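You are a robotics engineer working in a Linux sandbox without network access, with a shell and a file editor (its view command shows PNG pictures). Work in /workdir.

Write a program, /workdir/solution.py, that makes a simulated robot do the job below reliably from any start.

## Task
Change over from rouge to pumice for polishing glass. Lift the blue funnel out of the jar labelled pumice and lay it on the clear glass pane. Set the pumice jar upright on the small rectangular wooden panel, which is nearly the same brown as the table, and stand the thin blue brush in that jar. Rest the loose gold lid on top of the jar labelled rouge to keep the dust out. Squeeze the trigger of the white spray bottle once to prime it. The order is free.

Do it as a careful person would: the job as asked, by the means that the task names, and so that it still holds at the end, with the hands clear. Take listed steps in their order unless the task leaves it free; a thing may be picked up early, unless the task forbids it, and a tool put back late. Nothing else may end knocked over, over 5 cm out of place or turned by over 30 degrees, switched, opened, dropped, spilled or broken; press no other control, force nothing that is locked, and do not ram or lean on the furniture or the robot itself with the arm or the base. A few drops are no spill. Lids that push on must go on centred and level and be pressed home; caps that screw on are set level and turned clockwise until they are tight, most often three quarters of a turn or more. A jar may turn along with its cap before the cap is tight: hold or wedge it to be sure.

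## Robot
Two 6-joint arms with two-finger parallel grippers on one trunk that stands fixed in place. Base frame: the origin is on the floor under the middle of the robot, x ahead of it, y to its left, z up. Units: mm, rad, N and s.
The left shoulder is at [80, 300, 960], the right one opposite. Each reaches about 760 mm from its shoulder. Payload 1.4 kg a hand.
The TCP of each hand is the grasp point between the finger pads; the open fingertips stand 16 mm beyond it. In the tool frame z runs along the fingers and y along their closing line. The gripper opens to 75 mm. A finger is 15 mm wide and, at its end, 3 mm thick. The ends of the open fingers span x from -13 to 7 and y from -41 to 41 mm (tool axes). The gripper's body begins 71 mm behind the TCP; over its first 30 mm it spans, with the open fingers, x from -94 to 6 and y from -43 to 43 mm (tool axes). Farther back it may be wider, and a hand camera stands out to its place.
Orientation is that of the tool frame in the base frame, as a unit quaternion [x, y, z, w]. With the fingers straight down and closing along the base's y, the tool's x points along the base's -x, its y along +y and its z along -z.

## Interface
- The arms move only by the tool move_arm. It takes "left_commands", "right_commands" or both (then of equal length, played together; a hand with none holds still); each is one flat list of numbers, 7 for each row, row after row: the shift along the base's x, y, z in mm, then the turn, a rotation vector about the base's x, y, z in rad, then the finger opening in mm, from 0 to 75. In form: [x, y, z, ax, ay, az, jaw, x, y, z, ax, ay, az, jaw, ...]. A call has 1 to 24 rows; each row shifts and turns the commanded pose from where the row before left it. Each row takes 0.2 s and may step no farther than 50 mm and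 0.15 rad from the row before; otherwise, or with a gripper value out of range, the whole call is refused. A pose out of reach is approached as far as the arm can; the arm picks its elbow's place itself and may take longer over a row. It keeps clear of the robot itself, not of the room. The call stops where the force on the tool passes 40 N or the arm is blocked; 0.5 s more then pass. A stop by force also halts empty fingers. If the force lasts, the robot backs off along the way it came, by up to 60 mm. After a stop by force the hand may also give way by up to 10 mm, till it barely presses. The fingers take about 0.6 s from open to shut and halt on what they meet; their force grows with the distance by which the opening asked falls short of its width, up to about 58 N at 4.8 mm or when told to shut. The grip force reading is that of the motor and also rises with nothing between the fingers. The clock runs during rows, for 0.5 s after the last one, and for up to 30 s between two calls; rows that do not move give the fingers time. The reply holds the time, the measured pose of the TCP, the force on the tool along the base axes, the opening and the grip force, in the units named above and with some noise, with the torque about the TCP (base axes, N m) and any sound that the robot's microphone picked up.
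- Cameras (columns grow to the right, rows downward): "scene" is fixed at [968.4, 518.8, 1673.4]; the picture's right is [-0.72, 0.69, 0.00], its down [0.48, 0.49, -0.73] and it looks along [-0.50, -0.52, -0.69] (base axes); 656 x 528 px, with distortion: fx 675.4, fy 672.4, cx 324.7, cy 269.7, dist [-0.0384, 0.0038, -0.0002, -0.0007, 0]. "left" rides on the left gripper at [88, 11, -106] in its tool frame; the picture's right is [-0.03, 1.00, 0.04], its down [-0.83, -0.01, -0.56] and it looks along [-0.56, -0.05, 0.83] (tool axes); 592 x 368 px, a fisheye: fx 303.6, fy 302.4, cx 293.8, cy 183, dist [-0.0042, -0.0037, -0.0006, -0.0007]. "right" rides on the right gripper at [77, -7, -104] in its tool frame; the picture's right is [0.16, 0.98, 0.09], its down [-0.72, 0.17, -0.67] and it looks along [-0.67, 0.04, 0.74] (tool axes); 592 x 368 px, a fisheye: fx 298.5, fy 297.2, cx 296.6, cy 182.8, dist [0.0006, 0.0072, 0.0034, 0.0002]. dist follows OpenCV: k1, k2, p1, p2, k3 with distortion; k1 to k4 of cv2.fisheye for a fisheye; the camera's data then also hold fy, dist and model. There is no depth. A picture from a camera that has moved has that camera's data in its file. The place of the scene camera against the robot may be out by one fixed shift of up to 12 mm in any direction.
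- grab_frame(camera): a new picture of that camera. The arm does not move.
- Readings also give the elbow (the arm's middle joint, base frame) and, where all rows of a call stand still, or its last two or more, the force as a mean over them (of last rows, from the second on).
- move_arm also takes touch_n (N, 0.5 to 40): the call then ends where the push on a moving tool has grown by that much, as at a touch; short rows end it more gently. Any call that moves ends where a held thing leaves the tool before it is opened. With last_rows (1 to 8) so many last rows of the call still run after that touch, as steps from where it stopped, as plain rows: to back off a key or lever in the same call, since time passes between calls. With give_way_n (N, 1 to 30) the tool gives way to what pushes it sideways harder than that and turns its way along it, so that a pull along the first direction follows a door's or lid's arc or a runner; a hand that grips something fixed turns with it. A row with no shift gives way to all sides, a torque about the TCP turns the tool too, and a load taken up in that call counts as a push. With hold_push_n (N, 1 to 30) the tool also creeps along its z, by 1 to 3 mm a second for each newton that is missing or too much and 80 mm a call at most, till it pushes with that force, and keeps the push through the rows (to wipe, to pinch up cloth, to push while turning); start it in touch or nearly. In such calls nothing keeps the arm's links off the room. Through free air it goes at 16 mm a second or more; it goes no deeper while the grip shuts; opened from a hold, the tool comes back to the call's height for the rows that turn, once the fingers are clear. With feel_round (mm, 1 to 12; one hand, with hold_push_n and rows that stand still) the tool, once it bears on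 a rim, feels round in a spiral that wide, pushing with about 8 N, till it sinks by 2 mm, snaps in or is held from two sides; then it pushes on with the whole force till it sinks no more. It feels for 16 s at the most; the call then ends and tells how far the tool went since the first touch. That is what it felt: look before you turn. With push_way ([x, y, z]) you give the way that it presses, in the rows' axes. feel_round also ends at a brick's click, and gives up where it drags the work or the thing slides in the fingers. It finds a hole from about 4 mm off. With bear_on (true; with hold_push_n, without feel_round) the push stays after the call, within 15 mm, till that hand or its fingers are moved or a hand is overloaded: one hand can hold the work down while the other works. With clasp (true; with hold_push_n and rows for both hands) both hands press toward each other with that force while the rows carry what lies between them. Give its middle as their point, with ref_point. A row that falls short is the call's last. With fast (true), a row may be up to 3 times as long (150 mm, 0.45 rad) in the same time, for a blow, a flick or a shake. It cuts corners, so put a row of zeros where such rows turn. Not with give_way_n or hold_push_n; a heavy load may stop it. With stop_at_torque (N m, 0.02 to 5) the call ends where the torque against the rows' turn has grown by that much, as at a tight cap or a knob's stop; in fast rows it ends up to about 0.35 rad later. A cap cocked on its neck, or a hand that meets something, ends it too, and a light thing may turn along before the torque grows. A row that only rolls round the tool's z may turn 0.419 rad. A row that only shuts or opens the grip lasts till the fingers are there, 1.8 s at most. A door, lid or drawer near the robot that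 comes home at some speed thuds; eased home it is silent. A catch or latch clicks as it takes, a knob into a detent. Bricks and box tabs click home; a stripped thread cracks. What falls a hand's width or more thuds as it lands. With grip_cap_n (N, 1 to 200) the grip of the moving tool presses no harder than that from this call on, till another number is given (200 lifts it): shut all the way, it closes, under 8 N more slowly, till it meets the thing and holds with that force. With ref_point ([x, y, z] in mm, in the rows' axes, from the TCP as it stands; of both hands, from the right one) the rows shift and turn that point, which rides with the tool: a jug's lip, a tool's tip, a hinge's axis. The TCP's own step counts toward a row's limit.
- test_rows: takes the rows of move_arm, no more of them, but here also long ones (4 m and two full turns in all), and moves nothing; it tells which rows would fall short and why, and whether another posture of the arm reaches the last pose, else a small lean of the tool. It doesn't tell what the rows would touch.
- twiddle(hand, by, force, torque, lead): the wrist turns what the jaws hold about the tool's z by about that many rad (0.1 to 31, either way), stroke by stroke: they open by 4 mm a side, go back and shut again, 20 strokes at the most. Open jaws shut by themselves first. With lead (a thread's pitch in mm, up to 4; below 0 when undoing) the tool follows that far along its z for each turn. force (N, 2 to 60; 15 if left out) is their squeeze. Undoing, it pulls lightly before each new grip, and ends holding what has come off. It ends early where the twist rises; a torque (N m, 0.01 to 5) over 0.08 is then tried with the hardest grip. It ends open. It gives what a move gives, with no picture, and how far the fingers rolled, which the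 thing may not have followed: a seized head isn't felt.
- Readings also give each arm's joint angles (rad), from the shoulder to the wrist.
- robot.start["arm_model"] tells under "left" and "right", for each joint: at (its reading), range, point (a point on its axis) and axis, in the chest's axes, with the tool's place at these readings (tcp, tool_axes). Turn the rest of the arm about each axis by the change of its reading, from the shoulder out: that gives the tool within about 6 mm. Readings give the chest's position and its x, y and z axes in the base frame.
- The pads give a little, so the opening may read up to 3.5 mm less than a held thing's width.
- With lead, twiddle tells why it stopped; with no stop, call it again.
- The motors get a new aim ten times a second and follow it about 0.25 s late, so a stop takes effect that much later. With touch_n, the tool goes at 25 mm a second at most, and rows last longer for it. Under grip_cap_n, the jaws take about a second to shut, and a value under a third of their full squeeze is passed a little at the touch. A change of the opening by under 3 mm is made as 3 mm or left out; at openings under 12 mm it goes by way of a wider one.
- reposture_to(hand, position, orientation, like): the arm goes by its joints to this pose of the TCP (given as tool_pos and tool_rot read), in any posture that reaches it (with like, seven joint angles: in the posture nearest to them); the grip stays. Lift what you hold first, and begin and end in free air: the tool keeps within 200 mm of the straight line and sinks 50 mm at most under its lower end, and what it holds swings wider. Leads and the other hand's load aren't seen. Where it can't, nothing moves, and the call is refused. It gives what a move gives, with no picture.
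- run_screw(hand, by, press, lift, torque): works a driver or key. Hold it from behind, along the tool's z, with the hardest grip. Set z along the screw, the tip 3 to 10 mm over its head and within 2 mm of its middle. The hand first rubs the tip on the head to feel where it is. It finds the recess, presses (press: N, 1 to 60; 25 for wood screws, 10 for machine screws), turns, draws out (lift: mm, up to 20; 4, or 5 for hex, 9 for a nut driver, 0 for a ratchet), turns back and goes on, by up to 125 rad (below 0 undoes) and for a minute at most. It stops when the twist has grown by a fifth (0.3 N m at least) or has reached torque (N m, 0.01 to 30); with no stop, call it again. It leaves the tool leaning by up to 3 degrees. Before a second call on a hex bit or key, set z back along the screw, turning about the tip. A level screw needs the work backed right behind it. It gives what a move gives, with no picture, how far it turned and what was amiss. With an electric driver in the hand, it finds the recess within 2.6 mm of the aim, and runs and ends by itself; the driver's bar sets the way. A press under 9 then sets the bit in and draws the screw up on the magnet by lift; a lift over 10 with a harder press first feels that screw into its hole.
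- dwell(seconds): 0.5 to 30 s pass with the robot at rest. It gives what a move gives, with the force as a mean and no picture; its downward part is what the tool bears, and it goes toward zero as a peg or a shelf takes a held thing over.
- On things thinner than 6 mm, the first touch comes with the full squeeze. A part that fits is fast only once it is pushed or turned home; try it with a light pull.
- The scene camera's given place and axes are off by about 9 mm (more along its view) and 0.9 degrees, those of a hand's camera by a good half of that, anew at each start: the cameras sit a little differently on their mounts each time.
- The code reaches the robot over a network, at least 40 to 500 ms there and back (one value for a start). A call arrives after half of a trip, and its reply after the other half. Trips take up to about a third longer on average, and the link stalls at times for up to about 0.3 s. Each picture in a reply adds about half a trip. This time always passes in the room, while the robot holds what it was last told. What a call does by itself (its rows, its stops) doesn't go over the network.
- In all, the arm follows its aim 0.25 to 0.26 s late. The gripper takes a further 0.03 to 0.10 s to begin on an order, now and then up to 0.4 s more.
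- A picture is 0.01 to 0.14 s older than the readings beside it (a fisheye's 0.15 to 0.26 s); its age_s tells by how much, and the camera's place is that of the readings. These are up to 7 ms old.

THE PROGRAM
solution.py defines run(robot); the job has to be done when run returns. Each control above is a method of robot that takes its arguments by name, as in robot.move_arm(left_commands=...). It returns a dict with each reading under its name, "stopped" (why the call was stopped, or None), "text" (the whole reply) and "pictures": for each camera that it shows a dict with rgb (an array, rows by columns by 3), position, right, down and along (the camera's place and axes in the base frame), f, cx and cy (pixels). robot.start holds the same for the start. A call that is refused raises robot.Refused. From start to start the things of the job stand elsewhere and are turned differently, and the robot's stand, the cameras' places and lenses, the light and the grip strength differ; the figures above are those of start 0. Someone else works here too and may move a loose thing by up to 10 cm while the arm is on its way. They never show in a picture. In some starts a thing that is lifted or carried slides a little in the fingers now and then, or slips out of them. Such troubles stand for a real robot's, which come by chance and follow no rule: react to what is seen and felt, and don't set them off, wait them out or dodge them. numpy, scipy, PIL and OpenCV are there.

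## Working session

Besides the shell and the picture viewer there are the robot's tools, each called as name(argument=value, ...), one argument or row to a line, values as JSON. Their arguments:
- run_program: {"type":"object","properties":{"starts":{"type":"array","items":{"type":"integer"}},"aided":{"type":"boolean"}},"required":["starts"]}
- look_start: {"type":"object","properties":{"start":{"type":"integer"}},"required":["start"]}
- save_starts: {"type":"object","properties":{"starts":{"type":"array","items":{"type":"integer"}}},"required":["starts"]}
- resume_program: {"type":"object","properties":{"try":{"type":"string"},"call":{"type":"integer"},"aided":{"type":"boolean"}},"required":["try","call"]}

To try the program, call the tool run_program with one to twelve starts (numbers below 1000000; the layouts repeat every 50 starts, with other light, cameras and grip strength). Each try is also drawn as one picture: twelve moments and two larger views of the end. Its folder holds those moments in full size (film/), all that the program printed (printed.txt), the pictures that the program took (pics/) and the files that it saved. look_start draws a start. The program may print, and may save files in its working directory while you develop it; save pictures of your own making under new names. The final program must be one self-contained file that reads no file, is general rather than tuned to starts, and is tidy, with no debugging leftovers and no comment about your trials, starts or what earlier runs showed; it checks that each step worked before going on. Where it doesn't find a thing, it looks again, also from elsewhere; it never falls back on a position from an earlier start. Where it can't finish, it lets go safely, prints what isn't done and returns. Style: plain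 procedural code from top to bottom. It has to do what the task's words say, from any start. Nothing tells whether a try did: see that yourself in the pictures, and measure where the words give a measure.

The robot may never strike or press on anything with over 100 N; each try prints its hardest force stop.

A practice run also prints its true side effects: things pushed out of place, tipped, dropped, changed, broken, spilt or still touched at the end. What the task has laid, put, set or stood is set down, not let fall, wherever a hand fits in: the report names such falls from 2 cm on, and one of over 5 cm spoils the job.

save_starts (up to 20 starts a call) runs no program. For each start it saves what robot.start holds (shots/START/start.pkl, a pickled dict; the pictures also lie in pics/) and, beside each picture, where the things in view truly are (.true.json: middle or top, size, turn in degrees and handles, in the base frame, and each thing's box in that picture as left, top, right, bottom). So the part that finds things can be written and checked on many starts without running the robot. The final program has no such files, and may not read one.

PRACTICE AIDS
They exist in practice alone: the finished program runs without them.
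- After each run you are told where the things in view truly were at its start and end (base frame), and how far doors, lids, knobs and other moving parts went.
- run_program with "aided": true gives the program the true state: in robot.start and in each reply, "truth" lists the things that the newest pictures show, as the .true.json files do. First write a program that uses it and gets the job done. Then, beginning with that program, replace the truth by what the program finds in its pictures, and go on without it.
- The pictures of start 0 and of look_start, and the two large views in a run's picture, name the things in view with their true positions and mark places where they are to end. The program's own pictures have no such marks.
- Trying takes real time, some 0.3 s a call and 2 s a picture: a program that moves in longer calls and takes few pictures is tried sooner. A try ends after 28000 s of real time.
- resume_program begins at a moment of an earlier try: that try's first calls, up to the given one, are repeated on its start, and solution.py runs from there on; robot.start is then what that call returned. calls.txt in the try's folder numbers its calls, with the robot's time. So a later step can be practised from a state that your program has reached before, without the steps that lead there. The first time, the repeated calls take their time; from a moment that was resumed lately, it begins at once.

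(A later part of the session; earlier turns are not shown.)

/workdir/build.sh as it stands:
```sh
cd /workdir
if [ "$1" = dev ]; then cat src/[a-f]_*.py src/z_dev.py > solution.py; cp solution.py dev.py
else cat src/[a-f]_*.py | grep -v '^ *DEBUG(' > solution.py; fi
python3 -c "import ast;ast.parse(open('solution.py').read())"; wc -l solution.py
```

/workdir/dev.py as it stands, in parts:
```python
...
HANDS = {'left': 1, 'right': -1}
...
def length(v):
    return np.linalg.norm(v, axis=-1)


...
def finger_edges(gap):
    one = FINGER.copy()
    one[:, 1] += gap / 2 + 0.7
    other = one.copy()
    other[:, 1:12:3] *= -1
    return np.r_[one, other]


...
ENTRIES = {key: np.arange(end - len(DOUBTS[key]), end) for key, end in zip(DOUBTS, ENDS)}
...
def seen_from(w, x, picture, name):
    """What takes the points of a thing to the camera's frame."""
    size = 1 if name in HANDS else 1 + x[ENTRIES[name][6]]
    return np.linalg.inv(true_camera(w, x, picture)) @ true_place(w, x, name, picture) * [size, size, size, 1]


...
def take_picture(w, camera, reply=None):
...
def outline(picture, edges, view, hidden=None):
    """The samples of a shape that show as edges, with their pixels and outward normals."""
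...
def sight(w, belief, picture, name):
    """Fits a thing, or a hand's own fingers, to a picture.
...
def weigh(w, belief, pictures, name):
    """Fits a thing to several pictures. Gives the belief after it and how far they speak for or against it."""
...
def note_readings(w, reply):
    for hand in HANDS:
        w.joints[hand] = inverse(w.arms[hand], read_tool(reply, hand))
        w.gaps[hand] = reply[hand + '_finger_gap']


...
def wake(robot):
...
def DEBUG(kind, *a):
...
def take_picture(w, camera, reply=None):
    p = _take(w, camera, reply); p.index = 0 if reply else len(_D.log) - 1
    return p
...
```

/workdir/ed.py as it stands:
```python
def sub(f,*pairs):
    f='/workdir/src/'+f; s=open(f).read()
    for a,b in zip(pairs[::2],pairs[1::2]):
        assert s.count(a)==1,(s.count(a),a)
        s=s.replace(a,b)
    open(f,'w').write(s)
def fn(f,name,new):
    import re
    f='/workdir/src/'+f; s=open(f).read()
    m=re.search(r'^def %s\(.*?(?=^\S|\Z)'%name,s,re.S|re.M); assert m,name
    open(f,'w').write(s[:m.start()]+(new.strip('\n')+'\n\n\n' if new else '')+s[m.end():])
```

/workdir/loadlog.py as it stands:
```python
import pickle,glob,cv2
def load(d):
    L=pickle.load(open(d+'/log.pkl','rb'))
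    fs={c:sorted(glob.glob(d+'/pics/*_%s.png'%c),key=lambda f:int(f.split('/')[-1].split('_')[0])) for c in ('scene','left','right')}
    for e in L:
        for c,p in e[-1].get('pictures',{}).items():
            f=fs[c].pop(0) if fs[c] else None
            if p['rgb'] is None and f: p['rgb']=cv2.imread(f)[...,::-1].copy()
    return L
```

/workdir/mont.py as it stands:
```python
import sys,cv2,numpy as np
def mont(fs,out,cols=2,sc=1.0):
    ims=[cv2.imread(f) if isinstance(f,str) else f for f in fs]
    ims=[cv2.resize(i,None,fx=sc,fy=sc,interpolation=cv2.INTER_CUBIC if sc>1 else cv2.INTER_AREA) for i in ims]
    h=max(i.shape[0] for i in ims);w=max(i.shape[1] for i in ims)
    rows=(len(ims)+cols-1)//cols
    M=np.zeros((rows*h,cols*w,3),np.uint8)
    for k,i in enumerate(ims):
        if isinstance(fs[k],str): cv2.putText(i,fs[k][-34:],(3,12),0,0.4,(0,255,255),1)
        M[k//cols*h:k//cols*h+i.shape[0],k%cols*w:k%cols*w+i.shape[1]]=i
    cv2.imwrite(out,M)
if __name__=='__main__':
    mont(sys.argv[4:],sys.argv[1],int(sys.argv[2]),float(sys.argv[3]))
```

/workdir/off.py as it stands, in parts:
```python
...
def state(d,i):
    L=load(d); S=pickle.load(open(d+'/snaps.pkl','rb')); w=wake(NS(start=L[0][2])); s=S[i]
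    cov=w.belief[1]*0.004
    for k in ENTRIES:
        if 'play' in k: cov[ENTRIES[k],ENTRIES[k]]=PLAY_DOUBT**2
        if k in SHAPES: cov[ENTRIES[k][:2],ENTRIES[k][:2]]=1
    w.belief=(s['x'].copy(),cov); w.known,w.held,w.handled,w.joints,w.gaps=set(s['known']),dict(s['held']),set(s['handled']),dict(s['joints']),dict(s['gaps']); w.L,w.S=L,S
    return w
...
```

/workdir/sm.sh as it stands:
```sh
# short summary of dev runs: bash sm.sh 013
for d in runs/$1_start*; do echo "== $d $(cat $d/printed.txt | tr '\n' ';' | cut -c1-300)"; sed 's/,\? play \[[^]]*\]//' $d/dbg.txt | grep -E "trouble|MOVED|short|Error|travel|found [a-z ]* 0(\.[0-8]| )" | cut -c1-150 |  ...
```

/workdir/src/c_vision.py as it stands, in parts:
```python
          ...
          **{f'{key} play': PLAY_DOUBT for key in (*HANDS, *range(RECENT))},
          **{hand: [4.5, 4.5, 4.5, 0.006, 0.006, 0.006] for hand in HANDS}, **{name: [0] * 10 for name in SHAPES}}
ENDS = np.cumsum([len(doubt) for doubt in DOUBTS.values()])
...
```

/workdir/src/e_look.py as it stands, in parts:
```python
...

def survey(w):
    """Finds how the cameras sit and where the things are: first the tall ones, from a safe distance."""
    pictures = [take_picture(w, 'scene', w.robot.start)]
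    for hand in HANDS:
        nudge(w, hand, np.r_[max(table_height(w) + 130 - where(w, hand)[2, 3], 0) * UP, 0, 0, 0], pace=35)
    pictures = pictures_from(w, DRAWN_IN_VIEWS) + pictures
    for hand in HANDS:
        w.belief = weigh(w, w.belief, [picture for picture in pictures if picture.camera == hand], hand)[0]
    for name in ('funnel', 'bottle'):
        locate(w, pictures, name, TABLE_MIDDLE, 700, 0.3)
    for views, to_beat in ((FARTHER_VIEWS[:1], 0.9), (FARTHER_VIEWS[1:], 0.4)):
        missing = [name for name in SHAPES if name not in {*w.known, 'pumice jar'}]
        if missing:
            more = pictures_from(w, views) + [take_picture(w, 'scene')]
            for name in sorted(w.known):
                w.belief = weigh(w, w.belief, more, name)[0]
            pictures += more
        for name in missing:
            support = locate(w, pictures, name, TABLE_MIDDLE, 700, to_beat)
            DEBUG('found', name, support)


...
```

```bash
cd /workdir && cat > t6.py <<'E'
from off import *
d='runs/019_start23'; w=state(d,20); ims=[]
for i in (8,10,22,94):
    r=w.L[i][2]; note_readings(w,w.L[i-1][2]); p=take_picture(w,'right',r); x=w.belief[0]; sc=1.3
    im=cv2.resize(r['pictures']['right']['rgb'][...,::-1],None,fx=sc,fy=sc,interpolation=cv2.INTER_CUBIC); im=np.uint8(255*(im/255)**.7)
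    l=outline(p,finger_edges(p.gaps['right']),seen_from(w,x,p,'right'))
    for a in l.pixels: cv2.circle(im,((a+.5)*sc*8-4).astype(int),5,(0,255,0),-1,cv2.LINE_AA,3)
    ims.append(im[::-1,::-1][:380].copy()); print(sight(w,w.belief,p,'right')[1:])
mont(ims,'v/a.png',2)
for h in HANDS: print(w.mounts[h][:3].T.ravel(), w.arms[h].links, w.arms[h].wrist, w.arms[h].base, w.arms[h].offset)
for s in ('019_start21','019_start22','019_start24'):
    L=pickle.load(open('runs/%s/log.pkl'%s,'rb')); v=wake(NS(start=L[0][2]))
    for h in HANDS: print(v.mounts[h][:3,3], v.arms[h].links, v.arms[h].wrist, v.arms[h].base, v.arms[h].offset)
E
OMP_NUM_THREADS=1 python3 t6.py
```

```text
(np.float64(0.4790665775760843), np.float64(0.9999999999883858))
(np.float64(0.40843886793012707), np.float64(0.9999999999883865))
(np.float64(0.3035089639784964), np.float64(0.9999999999883862))
(np.float64(0.1801218839524214), np.float64(0.9999999999883344))
[  -0.      1.      0.03   -0.74    0.02   -0.68   -0.68   -0.03    0.74   83.69    3.59 -105.51] [263.97 252.17  74.06] [ -43.94    0.01 -166.26] [ 59.9 300.  959.9] 20.000863086810384
[   0.13    0.99   -0.02   -0.76    0.09   -0.65   -0.64    0.1     0.76   80.98  -10.04 -101.21] [263.97 252.29  73.94] [ -43.99    0.06 -166.29] [  59.9 -300.   959.9] 20.00023999872002
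[  80.9     1.26 -101.91] [263.97 252.21  74.09] [ -43.99    0.07 -166.3 ] [ 60.  300.1 960. ] 20.00023559916584
[  85.     -6.27 -105.93] [264.04 252.26  74.06] [ -44.      0.07 -166.27] [  60.  -299.9  960. ] 20.000239998720012
[  86.49    3.01 -105.98] [264.01 252.33  73.92] [ -43.96   -0.01 -166.35] [ 60.  300.  960.1] 20.000249598451727
[  82.7    -1.48 -104.24] [264.05 252.22  74.03] [ -44.02   -0.03 -166.33] [  60.  -300.   960.1] 19.99999960000001
[  85.12    6.45 -105.57] [264.02 252.17  74.02] [ -44.03   -0.02 -166.23] [ 60.  300.2 960. ] 20.000249598453333
[  76.73   -4.43 -101.28] [263.99 252.26  73.98] [ -43.96    0.02 -166.33] [  60.  -299.8  960. ] 19.99999960000001
```

View /workdir/v/a.png

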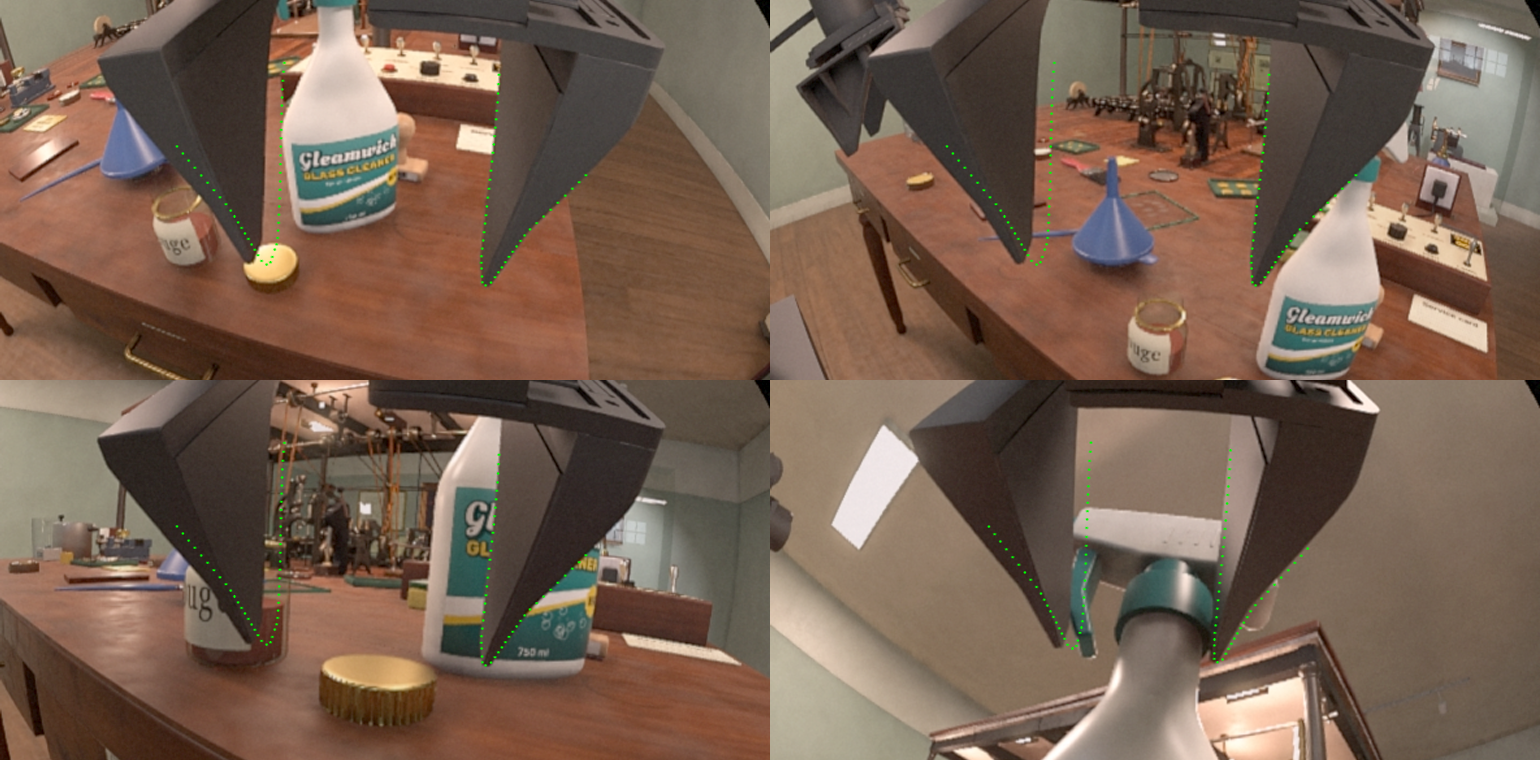

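```bash
cd /workdir && cat > fing.py <<'E'
from off import *
import glob
np.set_printoptions(precision=1)
def lazy(d,n=18):
    L=pickle.load(open(d+'/log.pkl','rb'))[:n]
    fs={c:sorted(glob.glob(d+'/pics/*_%s.png'%c),key=lambda f:int(f.split('/')[-1].split('_')[0])) for c in ('scene','left','right')}
    for e in L:
        for c,p in e[-1].get('pictures',{}).items(): p['rgb']=cv2.imread(fs[c].pop(0))[...,::-1].copy()
    return L
A=[];SC=[]
for d in sorted(glob.glob('runs/01[34789]_start*')+glob.glob('runs/02?_start*')):
    L=lazy(d)
    for h in HANDS:
        res=[]
        for k in (1,2):
            w=wake(NS(start=L[0][2])); P=[]
            for n,a,r in L[1:11]:
                if n=='move_arm': note_readings(w,r)
                elif a['camera']==h: P.append(take_picture(w,h,r))
            e=ENTRIES[h][:3]; w.belief[1][e,e]*=k*k
            b,s=weigh(w,w.belief,P,h); res.append((s,b[0][e]))
        A.append(res[1][1]); SC.append(res[0][0])
        if abs(res[0][0]-res[1][0])>.08 or length(res[0][1]-res[1][1])>1.5 or res[0][0]<.5 or length(res[1][1])>11: print(d[5:],h,*['%.2f %s'%r for r in res])
A=np.array(A); print(len(A),'mean',A.mean(0),'sd',A.std(0),'max',abs(A).max(0),'support pct',np.percentile(SC,[5,25,50,90])*100)
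E
OMP_NUM_THREADS=1 python3 fing.py
```

```text
013_start10 left 0.84 [-4.6 -1.8 12.9] 0.88 [-4.7 -1.9 13. ]
013_start6 right 0.87 [ 0.5 -2.6  3.6] 0.20 [ -4.1   0.1 -11. ]
014_start12 right 0.85 [-1.7 -6.1 11.6] -0.01 [ -8.6  -0.5 -18.8]
014_start13 left 0.94 [ -0.6   5.6 -10. ] 0.97 [ -0.6   5.7 -10.2]
018_start101 right 0.91 [-10.5  -1.4   6.3] 0.93 [-10.7  -1.4   6.3]
018_start13 left 0.95 [ -0.6   5.6 -10. ] 0.98 [ -0.7   5.7 -10.2]
019_start23 right 0.09 [ 1.8 -5.7 -3.5] -0.14 [0. 0. 0.]
019_start25 right 0.84 [ 1.3 -2.4 17.5] 0.89 [ 1.3 -2.4 17.7]
60 mean [-0.6  0.2 -1.5] sd [3.9 2.4 6. ] max [10.7  7.3 18.8] support pct [75.  84.5 90.9 96.1]
```

```bash
cd /workdir && python3 - <<'E'
from ed import *
sub('e_look.py','''def survey(w):''','''def fit_mount(w, hand, pictures):
    """Finds how a hand's camera sits from its view of the fingers, trying it nearer to them and farther off."""
    (x, cov), own = w.belief, [picture for picture in pictures if picture.camera == hand]
    along_view = np.arange(len(x)) == ENTRIES[hand][2]
    fits = [weigh(w, (x + nearer * along_view, cov), own[::order], hand)
            for nearer, order in product(range(-20, 21, 5), (1, -1))]
    w.belief = max(fits, key=lambda fit: fit[1])[0]
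    DEBUG('mount', hand, max(fit[1] for fit in fits), w.belief[0][ENTRIES[hand][:3]])


def survey(w):''',
'''        w.belief = weigh(w, w.belief, [picture for picture in pictures if picture.camera == hand], hand)[0]
''','''        fit_mount(w, hand, pictures)
''')
sub('c_vision.py','[4.5, 4.5, 4.5, 0.006','[4.5, 4.5, 2.5, 0.006')
s=open('fing.py').read()
a=s.index("        res=[]"); b=s.index("A=np.array(A)")
s=s[:a]+'''        w=wake(NS(start=L[0][2])); P=[]
        for n,a,r in L[1:11]:
            if n=='move_arm': note_readings(w,r)
            elif a['camera']==h: P.append(take_picture(w,h,r))
        got=[]; M['DEBUG']=lambda k,*a: got.append(a); fit_mount(w,h,P); _,s,e=got[-1]; A.append(e); SC.append(s)
        if s<.76 or length(e)>11: print(d[5:],h,'%.2f'%s,e)
'''+s[b:]
open('fing.py','w').write(s)
E
bash build.sh dev; time OMP_NUM_THREADS=1 python3 fing.py
```

```text
1518 solution.py
013_start10 left 0.88 [-4.6 -1.8 12.9]
014_start12 right 0.88 [-1.7 -6.1 11.7]
014_start13 left 0.97 [ -0.6   5.6 -10.2]
014_start15 right 0.75 [1.2 0.3 1. ]
018_start101 right 0.92 [-10.5  -1.4   6.3]
018_start13 left 0.98 [ -0.6   5.7 -10.2]
018_start15 right 0.75 [1.3 0.3 1. ]
019_start25 left 0.75 [ 3.4  7.2 -1.1]
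019_start25 right 0.92 [ 1.3 -2.4 17.6]
60 mean [-0.4 -0.1 -0.7] sd [3.6 2.6 5.8] max [10.5  7.2 17.6] support pct [78.4 86.4 91.8 97. ]
real	1m42.428s
user	1m41.739s
sys	0m0.264s
```

run_program(
  starts=[26,27,28,29,23,105,106,107],
  aided=true,
)

```text
start 26: the program ran to its end; ended at 453 s after 419 calls; force stops 0; side effects: none; picture: runs/020_start26/film.png
truly, at the start (base frame, mm): spray bottle trigger middle [586.0, -47.0, 1114.0], turned to -0.0 degrees (shut 0.0, open 20.0); funnel middle [567.0, 124.0, 977.0], turned -83.0 degrees; spare glass pane middle [717.0, 184.0, 891.0], turned -179.0 degrees; jar of pumice middle [566.0, 134.0, 928.0], turned -83.0 degrees; spare floor panel middle [597.0, 375.0, 894.0], turned 102.0 degrees; art brush middle [423.0, 290.0, 893.0], turned -116.0 degrees; lid middle [487.0, -149.0, 896.0], turned -36.0 degrees; jar of rouge middle [478.0, -13.0, 928.0], turned 110.0 degrees; rubber stamp middle [656.0, -249.0, 928.0], turned -45.0 degrees; spares drawer middle [525.0, 542.0, 750.0], slid to 0.0 (shut 0.0, open 330.0); spray bottle middle [588.0, -84.0, 1023.0], turned -88.0 degrees; open tin of wax middle [420.0, 680.0, 899.0], turned -83.0 degrees; cloth drawer middle [589.0, 5.0, 750.0], slid to 0.0 (shut 0.0, open 330.0)
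truly, at the end (base frame, mm): spray bottle trigger middle [585.0, -48.0, 1114.0], turned to -0.0 degrees (shut 0.0, open 20.0); funnel middle [723.0, 174.0, 956.0], turned -76.0 degrees; spare glass pane middle [717.0, 184.0, 891.0], turned -179.0 degrees; jar of pumice middle [598.0, 376.0, 938.0], turned -58.0 degrees; spare floor panel middle [597.0, 375.0, 894.0], turned 102.0 degrees; art brush middle [624.0, 377.0, 1004.0], turned -176.0 degrees; lid middle [478.0, -13.0, 966.0], turned -20.0 degrees; jar of rouge middle [478.0, -13.0, 928.0], turned 110.0 degrees; open tin of wax middle [420.0, 680.0, 899.0], turned -83.0 degrees
truly, parts that move: spray bottle trigger turns from 0 (shut) to 20 (open) degrees: -0 at the start, -0 to 20 on the way, -0 at the end; spares drawer slides from 0 (shut) to 330 (open) mm: 0 at the start, 0 to 0 on the way, 0 at the end; cloth drawer slides from 0 (shut) to 330 (open) mm: 0 at the start, 0 to 0 on the way, 0 at the end; stop button slides from 0 (shut) to 4 (open) mm: -0 at the start, -0 to -0 on the way, -0 at the end; speed dial turns from 0 (shut) to 90 (open) degrees: 0 at the start, 0 to 0 on the way, 0 at the end; zero button slides from 0 (shut) to 4 (open) mm: -0 at the start, -0 to -0 on the way, -0 at the end; start button slides from 0 (shut) to 4 (open) mm: -0 at the start, -0 to -0 on the way, -0 at the end; mains switch turns from 0 (shut) to 48 (open) degrees: 48 at the start, 48 to 48 on the way, 48 at the end

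start 27: the program ran to its end; ended at 313 s after 202 calls; force stops 0; side effects: none; picture: runs/020_start27/film.png
truly, at the start (base frame, mm): spray bottle trigger middle [521.0, -137.0, 1110.0], turned to -0.0 degrees (shut 0.0, open 20.0); funnel middle [576.0, 54.0, 973.0], turned -92.0 degrees; spare glass pane middle [794.0, 66.0, 887.0], turned -54.0 degrees; jar of pumice middle [577.0, 64.0, 924.0], turned -92.0 degrees; spare floor panel middle [662.0, 313.0, 890.0], turned -25.0 degrees; art brush middle [475.0, 179.0, 890.0], turned -119.0 degrees; lid middle [451.0, -218.0, 892.0], turned -149.0 degrees; jar of rouge middle [443.0, 11.0, 924.0], turned -25.0 degrees; spray bottle middle [551.0, -158.0, 1020.0], turned -35.0 degrees; rubber stamp middle [607.0, -335.0, 924.0], turned -138.0 degrees; spares drawer middle [600.0, 473.0, 746.0], slid to 0.0 (shut 0.0, open 330.0); cloth drawer middle [579.0, -67.0, 746.0], slid to 0.0 (shut 0.0, open 330.0); open tin of wax middle [517.0, 626.0, 895.0], turned -92.0 degrees; sponge middle [680.0, -142.0, 901.0]
truly, at the end (base frame, mm): spray bottle trigger middle [518.0, -134.0, 1110.0], turned to -0.0 degrees (shut 0.0, open 20.0); funnel middle [785.0, 58.0, 952.0], turned -85.0 degrees; spare glass pane middle [794.0, 66.0, 887.0], turned -54.0 degrees; jar of pumice middle [666.0, 313.0, 934.0], turned -69.0 degrees; spare floor panel middle [662.0, 313.0, 890.0], turned -25.0 degrees; art brush middle [690.0, 314.0, 1001.0], turned -176.0 degrees; lid middle [439.0, 9.0, 962.0], turned -121.0 degrees; jar of rouge middle [439.0, 9.0, 924.0], turned -25.0 degrees; open tin of wax middle [517.0, 626.0, 895.0], turned -92.0 degrees; spray bottle middle [547.0, -156.0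, 1020.0], turned -36.0 degrees; rubber stamp middle [607.0, -335.0, 924.0], turned -138.0 degrees
truly, parts that move: spray bottle trigger turns from 0 (shut) to 20 (open) degrees: -0 at the start, -0 to 20 on the way, -0 at the end; spares drawer slides from 0 (shut) to 330 (open) mm: 0 at the start, 0 to 0 on the way, 0 at the end; cloth drawer slides from 0 (shut) to 330 (open) mm: 0 at the start, 0 to 0 on the way, 0 at the end; model lamp switch turns from 0 (shut) to 48 (open) degrees: 48 at the start, 48 to 48 on the way, 48 at the end; zero button slides from 0 (shut) to 4 (open) mm: -0 at the start, -0 to -0 on the way, -0 at the end; speed dial turns from 0 (shut) to 90 (open) degrees: 0 at the start, 0 to 0 on the way, 0 at the end; stop button slides from 0 (shut) to 4 (open) mm: -0 at the start, -0 to -0 on the way, -0 at the end; start button slides from 0 (shut) to 4 (open) mm: -0 at the start, -0 to -0 on the way, -0 at the end

start 28: the program ran to its end; ended at 236 s after 122 calls; force stops 0; side effects: none; picture: runs/020_start28/film.png
truly, at the start (base frame, mm): spray bottle trigger middle [584.0, -344.0, 1114.0], turned to -0.0 degrees (shut 0.0, open 20.0); funnel middle [595.0, -140.0, 977.0], turned -93.0 degrees; spare glass pane middle [732.0, -39.0, 891.0], turned 100.0 degrees; jar of pumice middle [596.0, -130.0, 928.0], turned -93.0 degrees; spare floor panel middle [704.0, 137.0, 894.0], turned 158.0 degrees; art brush middle [486.0, -22.0, 894.0], turned -106.0 degrees; lid middle [446.0, -400.0, 896.0], turned -46.0 degrees; jar of rouge middle [433.0, -205.0, 928.0], turned -39.0 degrees; open tin of wax middle [548.0, 433.0, 899.0], turned -93.0 degrees; spares drawer middle [627.0, 279.0, 750.0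], slid to 0.0 (shut 0.0, open 330.0); cloth drawer middle [596.0, -260.0, 750.0], slid to 0.0 (shut 0.0, open 330.0); spray bottle middle [612.0, -367.0, 1024.0], turned -41.0 degrees; brass title plate middle [753.0, 342.0, 891.0], turned -96.0 degrees; fifty-two millimetre spare pulley middle [787.0, 495.0, 901.0], turned -87.0 degrees; rubber stamp middle [708.0, -491.0, 928.0], turned -139.0 degrees
truly, at the end (base frame, mm): spray bottle trigger middle [582.0, -344.0, 1114.0], turned to -0.0 degrees (shut 0.0, open 20.0); funnel middle [725.0, -46.0, 956.0], turned -141.0 degrees; spare glass pane middle [732.0, -39.0, 891.0], turned 100.0 degrees; jar of pumice middle [596.0, -130.0, 928.0], turned -93.0 degrees; spare floor panel middle [704.0, 137.0, 894.0], turned 158.0 degrees; art brush middle [486.0, -22.0, 894.0], turned -106.0 degrees; lid middle [432.0, -206.0, 966.0], turned -16.0 degrees; jar of rouge middle [432.0, -206.0, 928.0], turned -39.0 degrees; open tin of wax middle [548.0, 433.0, 899.0], turned -93.0 degrees; spray bottle middle [611.0, -368.0, 1024.0], turned -40.0 degrees
truly, parts that move: spray bottle trigger turns from 0 (shut) to 20 (open) degrees: -0 at the start, -0 to 20 on the way, -0 at the end; spares drawer slides from 0 (shut) to 330 (open) mm: 0 at the start, 0 to 0 on the way, 0 at the end; cloth drawer slides from 0 (shut) to 330 (open) mm: 0 at the start, 0 to 0 on the way, 0 at the end; stop button slides from 0 (shut) to 4 (open) mm: -0 at the start, -0 to -0 on the way, -0 at the end; start button slides from 0 (shut) to 4 (open) mm: -0 at the start, -0 to -0 on the way, -0 at the end; speed dial turns from 0 (shut) to 90 (open) degrees: 0 at the start, 0 to 0 on the way, 0 at the end; zero button slides from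 0 (shut) to 4 (open) mm: -0 at the start, -0 to -0 on the way, -0 at the end; mains switch turns from 0 (shut) to 48 (open) degrees: 48 at the start, 48 to 48 on the way, 48 at the end
no hand can take the pumice jar to the panel
no hand can take the pumice jar to the panel
no hand can take the pumice jar to the panel
no hand can take the pumice jar to the panel
no hand can take the pumice jar to the panel
no hand can take the pumice jar to the panel
no hand can take the pumice jar to the panel
no hand can take the pumice jar to the panel
no hand can take the pumice jar to the panel
Not done: set the pumice jar on the panel
Not done: stand the brush in the pumice jar

start 29: the program ran to its end; ended at 365 s after 217 calls; force stops 0; side effects: none; picture: runs/020_start29/film.png
truly, at the start (base frame, mm): spray bottle trigger middle [579.0, -147.0, 1101.0], turned to -0.0 degrees (shut 0.0, open 20.0); funnel middle [562.0, 30.0, 965.0], turned -92.0 degrees; spare glass pane middle [708.0, 71.0, 879.0], turned 24.0 degrees; jar of pumice middle [563.0, 40.0, 915.0], turned -92.0 degrees; spare floor panel middle [654.0, 268.0, 881.0], turned 22.0 degrees; art brush middle [510.0, 220.0, 881.0], turned -118.0 degrees; lid middle [419.0, -229.0, 884.0], turned -89.0 degrees; jar of rouge middle [497.0, -92.0, 915.0], turned -176.0 degrees; spray bottle middle [556.0, -175.0, 1011.0], turned -129.0 degrees; spares drawer middle [587.0, 449.0, 737.0], slid to 0.0 (shut 0.0, open 330.0); open tin of wax middle [505.0, 603.0, 886.0], turned -92.0 degrees; cloth drawer middle [565.0, -90.0, 737.0], slid to 0.0 (shut 0.0, open 330.0); rubber stamp middle [688.0, -326.0, 915.0], turned -72.0 degrees; index card middle [732.0, -427.0, 877.0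], turned -92.0 degrees
truly, at the end (base frame, mm): spray bottle trigger middle [575.0, -145.0, 1101.0], turned to -0.0 degrees (shut 0.0, open 20.0); funnel middle [709.0, 62.0, 944.0], turned -91.0 degrees; spare glass pane middle [708.0, 71.0, 879.0], turned 24.0 degrees; jar of pumice middle [655.0, 268.0, 925.0], turned -75.0 degrees; spare floor panel middle [654.0, 268.0, 881.0], turned 22.0 degrees; art brush middle [680.0, 267.0, 992.0], turned 173.0 degrees; lid middle [495.0, -93.0, 953.0], turned -74.0 degrees; jar of rouge middle [495.0, -93.0, 915.0], turned -176.0 degrees; open tin of wax middle [505.0, 603.0, 886.0], turned -92.0 degrees; spray bottle middle [554.0, -175.0, 1011.0], turned -125.0 degrees
truly, parts that move: spray bottle trigger turns from 0 (shut) to 20 (open) degrees: -0 at the start, -0 to 20 on the way, -0 at the end; spares drawer slides from 0 (shut) to 330 (open) mm: 0 at the start, 0 to 0 on the way, 0 at the end; cloth drawer slides from 0 (shut) to 330 (open) mm: 0 at the start, 0 to 0 on the way, 0 at the end; model lamp switch turns from 0 (shut) to 48 (open) degrees: 48 at the start, 48 to 48 on the way, 48 at the end; zero button slides from 0 (shut) to 4 (open) mm: -0 at the start, -0 to -0 on the way, -0 at the end; speed dial turns from 0 (shut) to 90 (open) degrees: 0 at the start, 0 to 0 on the way, 0 at the end; stop button slides from 0 (shut) to 4 (open) mm: -0 at the start, -0 to -0 on the way, -0 at the end; start button slides from 0 (shut) to 4 (open) mm: -0 at the start, -0 to -0 on the way, -0 at the end

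start 23: the program ran to its end; ended at 503 s after 489 calls; force stops 0; side effects: none; picture: runs/020_start23/film.png
truly, at the start (base frame, mm): spray bottle trigger middle [510.0, -169.0, 1107.0], turned to -0.0 degrees (shut 0.0, open 20.0); funnel middle [571.0, 88.0, 970.0], turned -93.0 degrees; spare glass pane middle [757.0, 168.0, 884.0], turned -112.0 degrees; jar of pumice middle [571.0, 98.0, 921.0], turned -93.0 degrees; spare floor panel middle [589.0, 384.0, 887.0], turned -15.0 degrees; art brush middle [556.0, 227.0, 887.0], turned -41.0 degrees; lid middle [435.0, -161.0, 889.0], turned -95.0 degrees; jar of rouge middle [443.0, -73.0, 921.0], turned -102.0 degrees; spray bottle middle [531.0, -199.0, 1017.0], turned -55.0 degrees; rubber stamp middle [619.0, -242.0, 921.0], turned -97.0 degrees; spares drawer middle [603.0, 507.0, 743.0], slid to 0.0 (shut 0.0, open 330.0); cloth drawer middle [571.0, -32.0, 743.0], slid to 0.0 (shut 0.0, open 330.0); open tin of wax middle [524.0, 662.0, 892.0], turned -93.0 degrees; index card middle [732.0, -372.0, 883.0], turned -93.0 degrees
truly, at the end (base frame, mm): spray bottle trigger middle [509.0, -170.0, 1107.0], turned to -0.0 degrees (shut 0.0, open 20.0); funnel middle [761.0, 158.0, 949.0], turned -83.0 degrees; spare glass pane middle [757.0, 168.0, 884.0], turned -112.0 degrees; jar of pumice middle [590.0, 384.0, 931.0], turned -63.0 degrees; spare floor panel middle [589.0, 384.0, 887.0], turned -15.0 degrees; art brush middle [616.0, 388.0, 998.0], turned 9.0 degrees; lid middle [442.0, -72.0, 959.0], turned -86.0 degrees; jar of rouge middle [442.0, -72.0, 921.0], turned -104.0 degrees; spray bottle middle [531.0, -200.0, 1017.0], turned -53.0 degrees; open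 tin of wax middle [524.0, 662.0, 892.0], turned -93.0 degrees
truly, parts that move: spray bottle trigger turns from 0 (shut) to 20 (open) degrees: -0 at the start, -0 to 20 on the way, -0 at the end; spares drawer slides from 0 (shut) to 330 (open) mm: 0 at the start, 0 to 0 on the way, 0 at the end; cloth drawer slides from 0 (shut) to 330 (open) mm: 0 at the start, 0 to 0 on the way, 0 at the end; model lamp switch turns from 0 (shut) to 48 (open) degrees: 48 at the start, 48 to 48 on the way, 48 at the end; zero button slides from 0 (shut) to 4 (open) mm: -0 at the start, -0 to -0 on the way, -0 at the end; speed dial turns from 0 (shut) to 90 (open) degrees: 0 at the start, 0 to 0 on the way, 0 at the end; stop button slides from 0 (shut) to 4 (open) mm: -0 at the start, -0 to -0 on the way, -0 at the end; start button slides from 0 (shut) to 4 (open) mm: -0 at the start, -0 to -0 on the way, -0 at the end

start 105: the program ran to its end; ended at 312 s after 193 calls; force stops 0; side effects: none; picture: runs/020_start105/film.png
truly, at the start (base frame, mm): spray bottle trigger middle [552.0, -160.0, 1104.0], turned to -0.0 degrees (shut 0.0, open 20.0); funnel middle [505.0, 41.0, 967.0], turned -86.0 degrees; spare glass pane middle [703.0, 137.0, 881.0], turned 117.0 degrees; jar of pumice middle [505.0, 51.0, 918.0], turned -86.0 degrees; spare floor panel middle [512.0, 323.0, 884.0], turned 90.0 degrees; art brush middle [387.0, 251.0, 884.0], turned 70.0 degrees; lid middle [408.0, -251.0, 886.0], turned -67.0 degrees; jar of rouge middle [403.0, -114.0, 918.0], turned -26.0 degrees; open tin of wax middle [386.0, 604.0, 889.0], turned -86.0 degrees; spray bottle middle [568.0, -193.0, 1014.0], turned -64.0 degrees; rubber stamp middle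 [627.0, -382.0, 918.0], turned -135.0 degrees; cloth drawer middle [522.0, -78.0, 740.0], slid to 0.0 (shut 0.0, open 330.0); spares drawer middle [484.0, 460.0, 740.0], slid to 0.0 (shut 0.0, open 330.0); brass title plate middle [601.0, 539.0, 881.0], turned -89.0 degrees; sponge middle [708.0, -160.0, 895.0]; index card middle [725.0, -395.0, 880.0], turned -86.0 degrees
truly, at the end (base frame, mm): spray bottle trigger middle [551.0, -160.0, 1104.0], turned to -0.0 degrees (shut 0.0, open 20.0); funnel middle [711.0, 122.0, 946.0], turned -71.0 degrees; spare glass pane middle [703.0, 137.0, 881.0], turned 117.0 degrees; jar of pumice middle [517.0, 324.0, 928.0], turned -42.0 degrees; spare floor panel middle [512.0, 323.0, 884.0], turned 90.0 degrees; art brush middle [541.0, 326.0, 995.0], turned -177.0 degrees; lid middle [402.0, -115.0, 956.0], turned -47.0 degrees; jar of rouge middle [402.0, -115.0, 918.0], turned -26.0 degrees; open tin of wax middle [386.0, 604.0, 889.0], turned -86.0 degrees; spray bottle middle [567.0, -193.0, 1014.0], turned -63.0 degrees; rubber stamp middle [627.0, -382.0, 918.0], turned -135.0 degrees; brass title plate middle [601.0, 539.0, 881.0], turned -89.0 degrees
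truly, parts that move: spray bottle trigger turns from 0 (shut) to 20 (open) degrees: -0 at the start, -0 to 20 on the way, -0 at the end; cloth drawer slides from 0 (shut) to 330 (open) mm: 0 at the start, 0 to 0 on the way, 0 at the end; spares drawer slides from 0 (shut) to 330 (open) mm: 0 at the start, 0 to 0 on the way, 0 at the end; model lamp switch turns from 0 (shut) to 48 (open) degrees: 48 at the start, 48 to 48 on the way, 48 at the end; zero button slides from 0 (shut) to 4 (open) mm: -0 at the start, -0 to -0 on the way, -0 at the end; speed dial turns from 0 (shut) to 90 (open) degrees: 0 at the start, 0 to 0 on the way, 0 at the end; stop button slides from 0 (shut) to 4 (open) mm: -0 at the start, -0 to -0 on the way, -0 at the end; start button slides from 0 (shut) to 4 (open) mm: -0 at the start, -0 to -0 on the way, -0 at the end

start 106: the program ran to its end; ended at 434 s after 286 calls; force stops 0; side effects: none; picture: runs/020_start106/film.png
truly, at the start (base frame, mm): spray bottle trigger middle [658.0, -291.0, 1108.0], turned to -0.0 degrees (shut 0.0, open 20.0); funnel middle [591.0, -4.0, 971.0], turned -94.0 degrees; spare glass pane middle [744.0, -45.0, 885.0], turned -178.0 degrees; jar of pumice middle [592.0, 6.0, 921.0], turned -94.0 degrees; spare floor panel middle [644.0, 185.0, 887.0], turned -166.0 degrees; art brush middle [506.0, 77.0, 887.0], turned 73.0 degrees; lid middle [441.0, -270.0, 890.0], turned -115.0 degrees; jar of rouge middle [579.0, -148.0, 921.0], turned 50.0 degrees; spares drawer middle [629.0, 414.0, 744.0], slid to 0.0 (shut 0.0, open 330.0); open tin of wax middle [553.0, 570.0, 892.0], turned -94.0 degrees; spray bottle middle [629.0, -314.0, 1017.0], turned -142.0 degrees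; rubber stamp middle [641.0, -424.0, 921.0], turned -106.0 degrees; cloth drawer middle [590.0, -125.0, 744.0], slid to 0.0 (shut 0.0, open 330.0); brass title plate middle [756.0, 475.0, 885.0], turned -97.0 degrees; paint brush middle [810.0, 270.0, 891.0], turned -96.0 degrees
truly, at the end (base frame, mm): spray bottle trigger middle [659.0, -291.0, 1108.0], turned to -0.0 degrees (shut 0.0, open 20.0); funnel middle [744.0, -57.0, 950.0], turned -107.0 degrees; spare glass pane middle [744.0, -45.0, 885.0], turned -178.0 degrees; jar of pumice middle [649.0, 184.0, 931.0], turned -77.0 degrees; spare floor panel middle [644.0, 185.0, 887.0], turned -166.0 degrees; art brush middle [674.0, 178.0, 998.0], turned 168.0 degrees; lid middle [575.0, -149.0, 959.0], turned -103.0 degrees; jar of rouge middle [575.0, -149.0, 921.0], turned 50.0 degrees; open tin of wax middle [553.0, 570.0, 892.0], turned -94.0 degrees; spray bottle middle [630.0, -313.0, 1017.0], turned -142.0 degrees
truly, parts that move: spray bottle trigger turns from 0 (shut) to 20 (open) degrees: -0 at the start, -0 to 20 on the way, -0 at the end; spares drawer slides from 0 (shut) to 330 (open) mm: 0 at the start, 0 to 0 on the way, 0 at the end; cloth drawer slides from 0 (shut) to 330 (open) mm: 0 at the start, 0 to 0 on the way, 0 at the end; zero button slides from 0 (shut) to 4 (open) mm: -0 at the start, -0 to -0 on the way, -0 at the end; model lamp switch turns from 0 (shut) to 48 (open) degrees: 48 at the start, 48 to 48 on the way, 48 at the end; speed dial turns from 0 (shut) to 90 (open) degrees: 0 at the start, 0 to 0 on the way, 0 at the end; stop button slides from 0 (shut) to 4 (open) mm: -0 at the start, -0 to -0 on the way, -0 at the end; start button slides from 0 (shut) to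 4 (open) mm: -0 at the start, -0 to -0 on the way, -0 at the end

start 107: the program ran to its end; ended at 329 s after 199 calls; force stops 0; side effects: none; picture: runs/020_start107/film.png
truly, at the start (base frame, mm): spray bottle trigger middle [613.0, -177.0, 1107.0], turned to -0.0 degrees (shut 0.0, open 20.0); funnel middle [562.0, 111.0, 970.0], turned -84.0 degrees; spare glass pane middle [730.0, 119.0, 884.0], turned -16.0 degrees; jar of pumice middle [561.0, 120.0, 921.0], turned -84.0 degrees; spare floor panel middle [561.0, 281.0, 887.0], turned 179.0 degrees; art brush middle [478.0, 377.0, 887.0], turned -133.0 degrees; lid middle [472.0, -185.0, 889.0], turned -32.0 degrees; jar of rouge middle [421.0, 67.0, 921.0], turned 140.0 degrees; spray bottle middle [625.0, -212.0, 1017.0], turned -71.0 degrees; spares drawer middle [528.0, 529.0, 743.0], slid to 0.0 (shut 0.0, open 330.0); open tin of wax middle [425.0, 670.0, 892.0], turned -84.0 degrees; rubber stamp middle [727.0, -256.0, 921.0], turned -106.0 degrees; cloth drawer middle [582.0, -8.0, 743.0], slid to 0.0 (shut 0.0, open 330.0); paint brush middle [713.0, 433.0, 890.0], turned -127.0 degrees
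truly, at the end (base frame, mm): spray bottle trigger middle [613.0, -178.0, 1107.0], turned to -0.0 degrees (shut 0.0, open 20.0); funnel middle [731.0, 107.0, 949.0], turned -92.0 degrees; spare glass pane middle [730.0, 119.0, 884.0], turned -16.0 degrees; jar of pumice middle [564.0, 281.0, 931.0], turned -68.0 degrees; spare floor panel middle [561.0, 281.0, 887.0], turned 179.0 degrees; art brush middle [589.0, 280.0, 998.0], turned -177.0 degrees; lid middle [419.0, 65.0, 959.0], turned -2.0 degrees; jar of rouge middle [419.0, 65.0, 921.0], turned 140.0 degrees; open tin of wax middle [425.0, 670.0, 892.0], turned -84.0 degrees; spray bottle middle [625.0, -212.0, 1017.0], turned -71.0 degrees
truly, parts that move: spray bottle trigger turns from 0 (shut) to 20 (open) degrees: -0 at the start, -0 to 20 on the way, -0 at the end; spares drawer slides from 0 (shut) to 330 (open) mm: 0 at the start, 0 to 0 on the way, 0 at the end; cloth drawer slides from 0 (shut) to 330 (open) mm: 0 at the start, 0 to 0 on the way, 0 at the end; stop button slides from 0 (shut) to 4 (open) mm: -0 at the start, -0 to -0 on the way, -0 at the end; speed dial turns from 0 (shut) to 90 (open) degrees: 0 at the start, 0 to 0 on the way, 0 at the end; zero button slides from 0 (shut) to 4 (open) mm: -0 at the start, -0 to -0 on the way, -0 at the end; start button slides from 0 (shut) to 4 (open) mm: -0 at the start, -0 to -0 on the way, -0 at the end; mains switch turns from 0 (shut) to 48 (open) degrees: 48 at the start, 48 to 48 on the way, 48 at the end
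```

```bash
cd /workdir; bash sm.sh 020 | grep -vE "BRUSH.* 11[0-9]\.[0-9]\] MOVED"
```

```text
== runs/020_start105 
lid 1.19; bottle 52.40; funnel 0.93; pumice -0.87; brush 1.11; cpu 137.47; ease 13
== runs/020_start106 
      saw PUMICE JAR 0.15 [35.0 -0.07 30.8], PANEL 0.23 [641.2 189.1 0.12] MOVED 0.35
lid 1.55; bottle 49.40; funnel 1.51; pumice -1.46; brush -0.18; cpu 155.71; ease 49
== runs/020_start107 
lid 1.09; bottle 51.90; funnel 1.58; pumice -0.02; brush 0.58; cpu 135.91; ease 11
== runs/020_start23 
lid 2.39; bottle 52.50; funnel 2.79; pumice -0.84; brush -0.05; cpu 174.99; ease 147
== runs/020_start26 
      saw FUNNEL 0.03 [564.1 133.7 25.7] MOVED 0.27
lid 2.26; bottle 52.20; funnel 0.82; pumice -0.37; brush 2.40; cpu 173.74; ease 118
== runs/020_start27 
lid 1.83; bottle 50.10; funnel 2.48; pumice 0.64; brush 1.84; cpu 138.26; ease 17
== runs/020_start28 no hand can take the pumice jar to the panel;no hand can take the pumice jar to the panel;no hand can take the pumice jar to the panel;no hand can take the pumice jar to the panel;no hand can take the pumice jar to the panel;no hand can take the pumice jar to the panel;no hand can take the pumice ja
111 trouble no hand can take the pumice jar to the panel
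111 trouble no hand can take the pumice jar to the panel
111 trouble no hand can take the pumice jar to the panel
116 trouble no hand can take the pumice jar to the panel
116 trouble no hand can take the pumice jar to the panel
116 trouble no hand can take the pumice jar to the panel
119 trouble no hand can take the pumice jar to the panel
119 trouble no hand can take the pumice jar to the panel
lid 0.32; bottle 52.30; funnel 0.62; cpu 134.12; ease 12
== runs/020_start29 
lid 0.42; bottle 52.00; funnel 2.99; pumice 0.47; brush -0.22; cpu 142.20; ease 19
```

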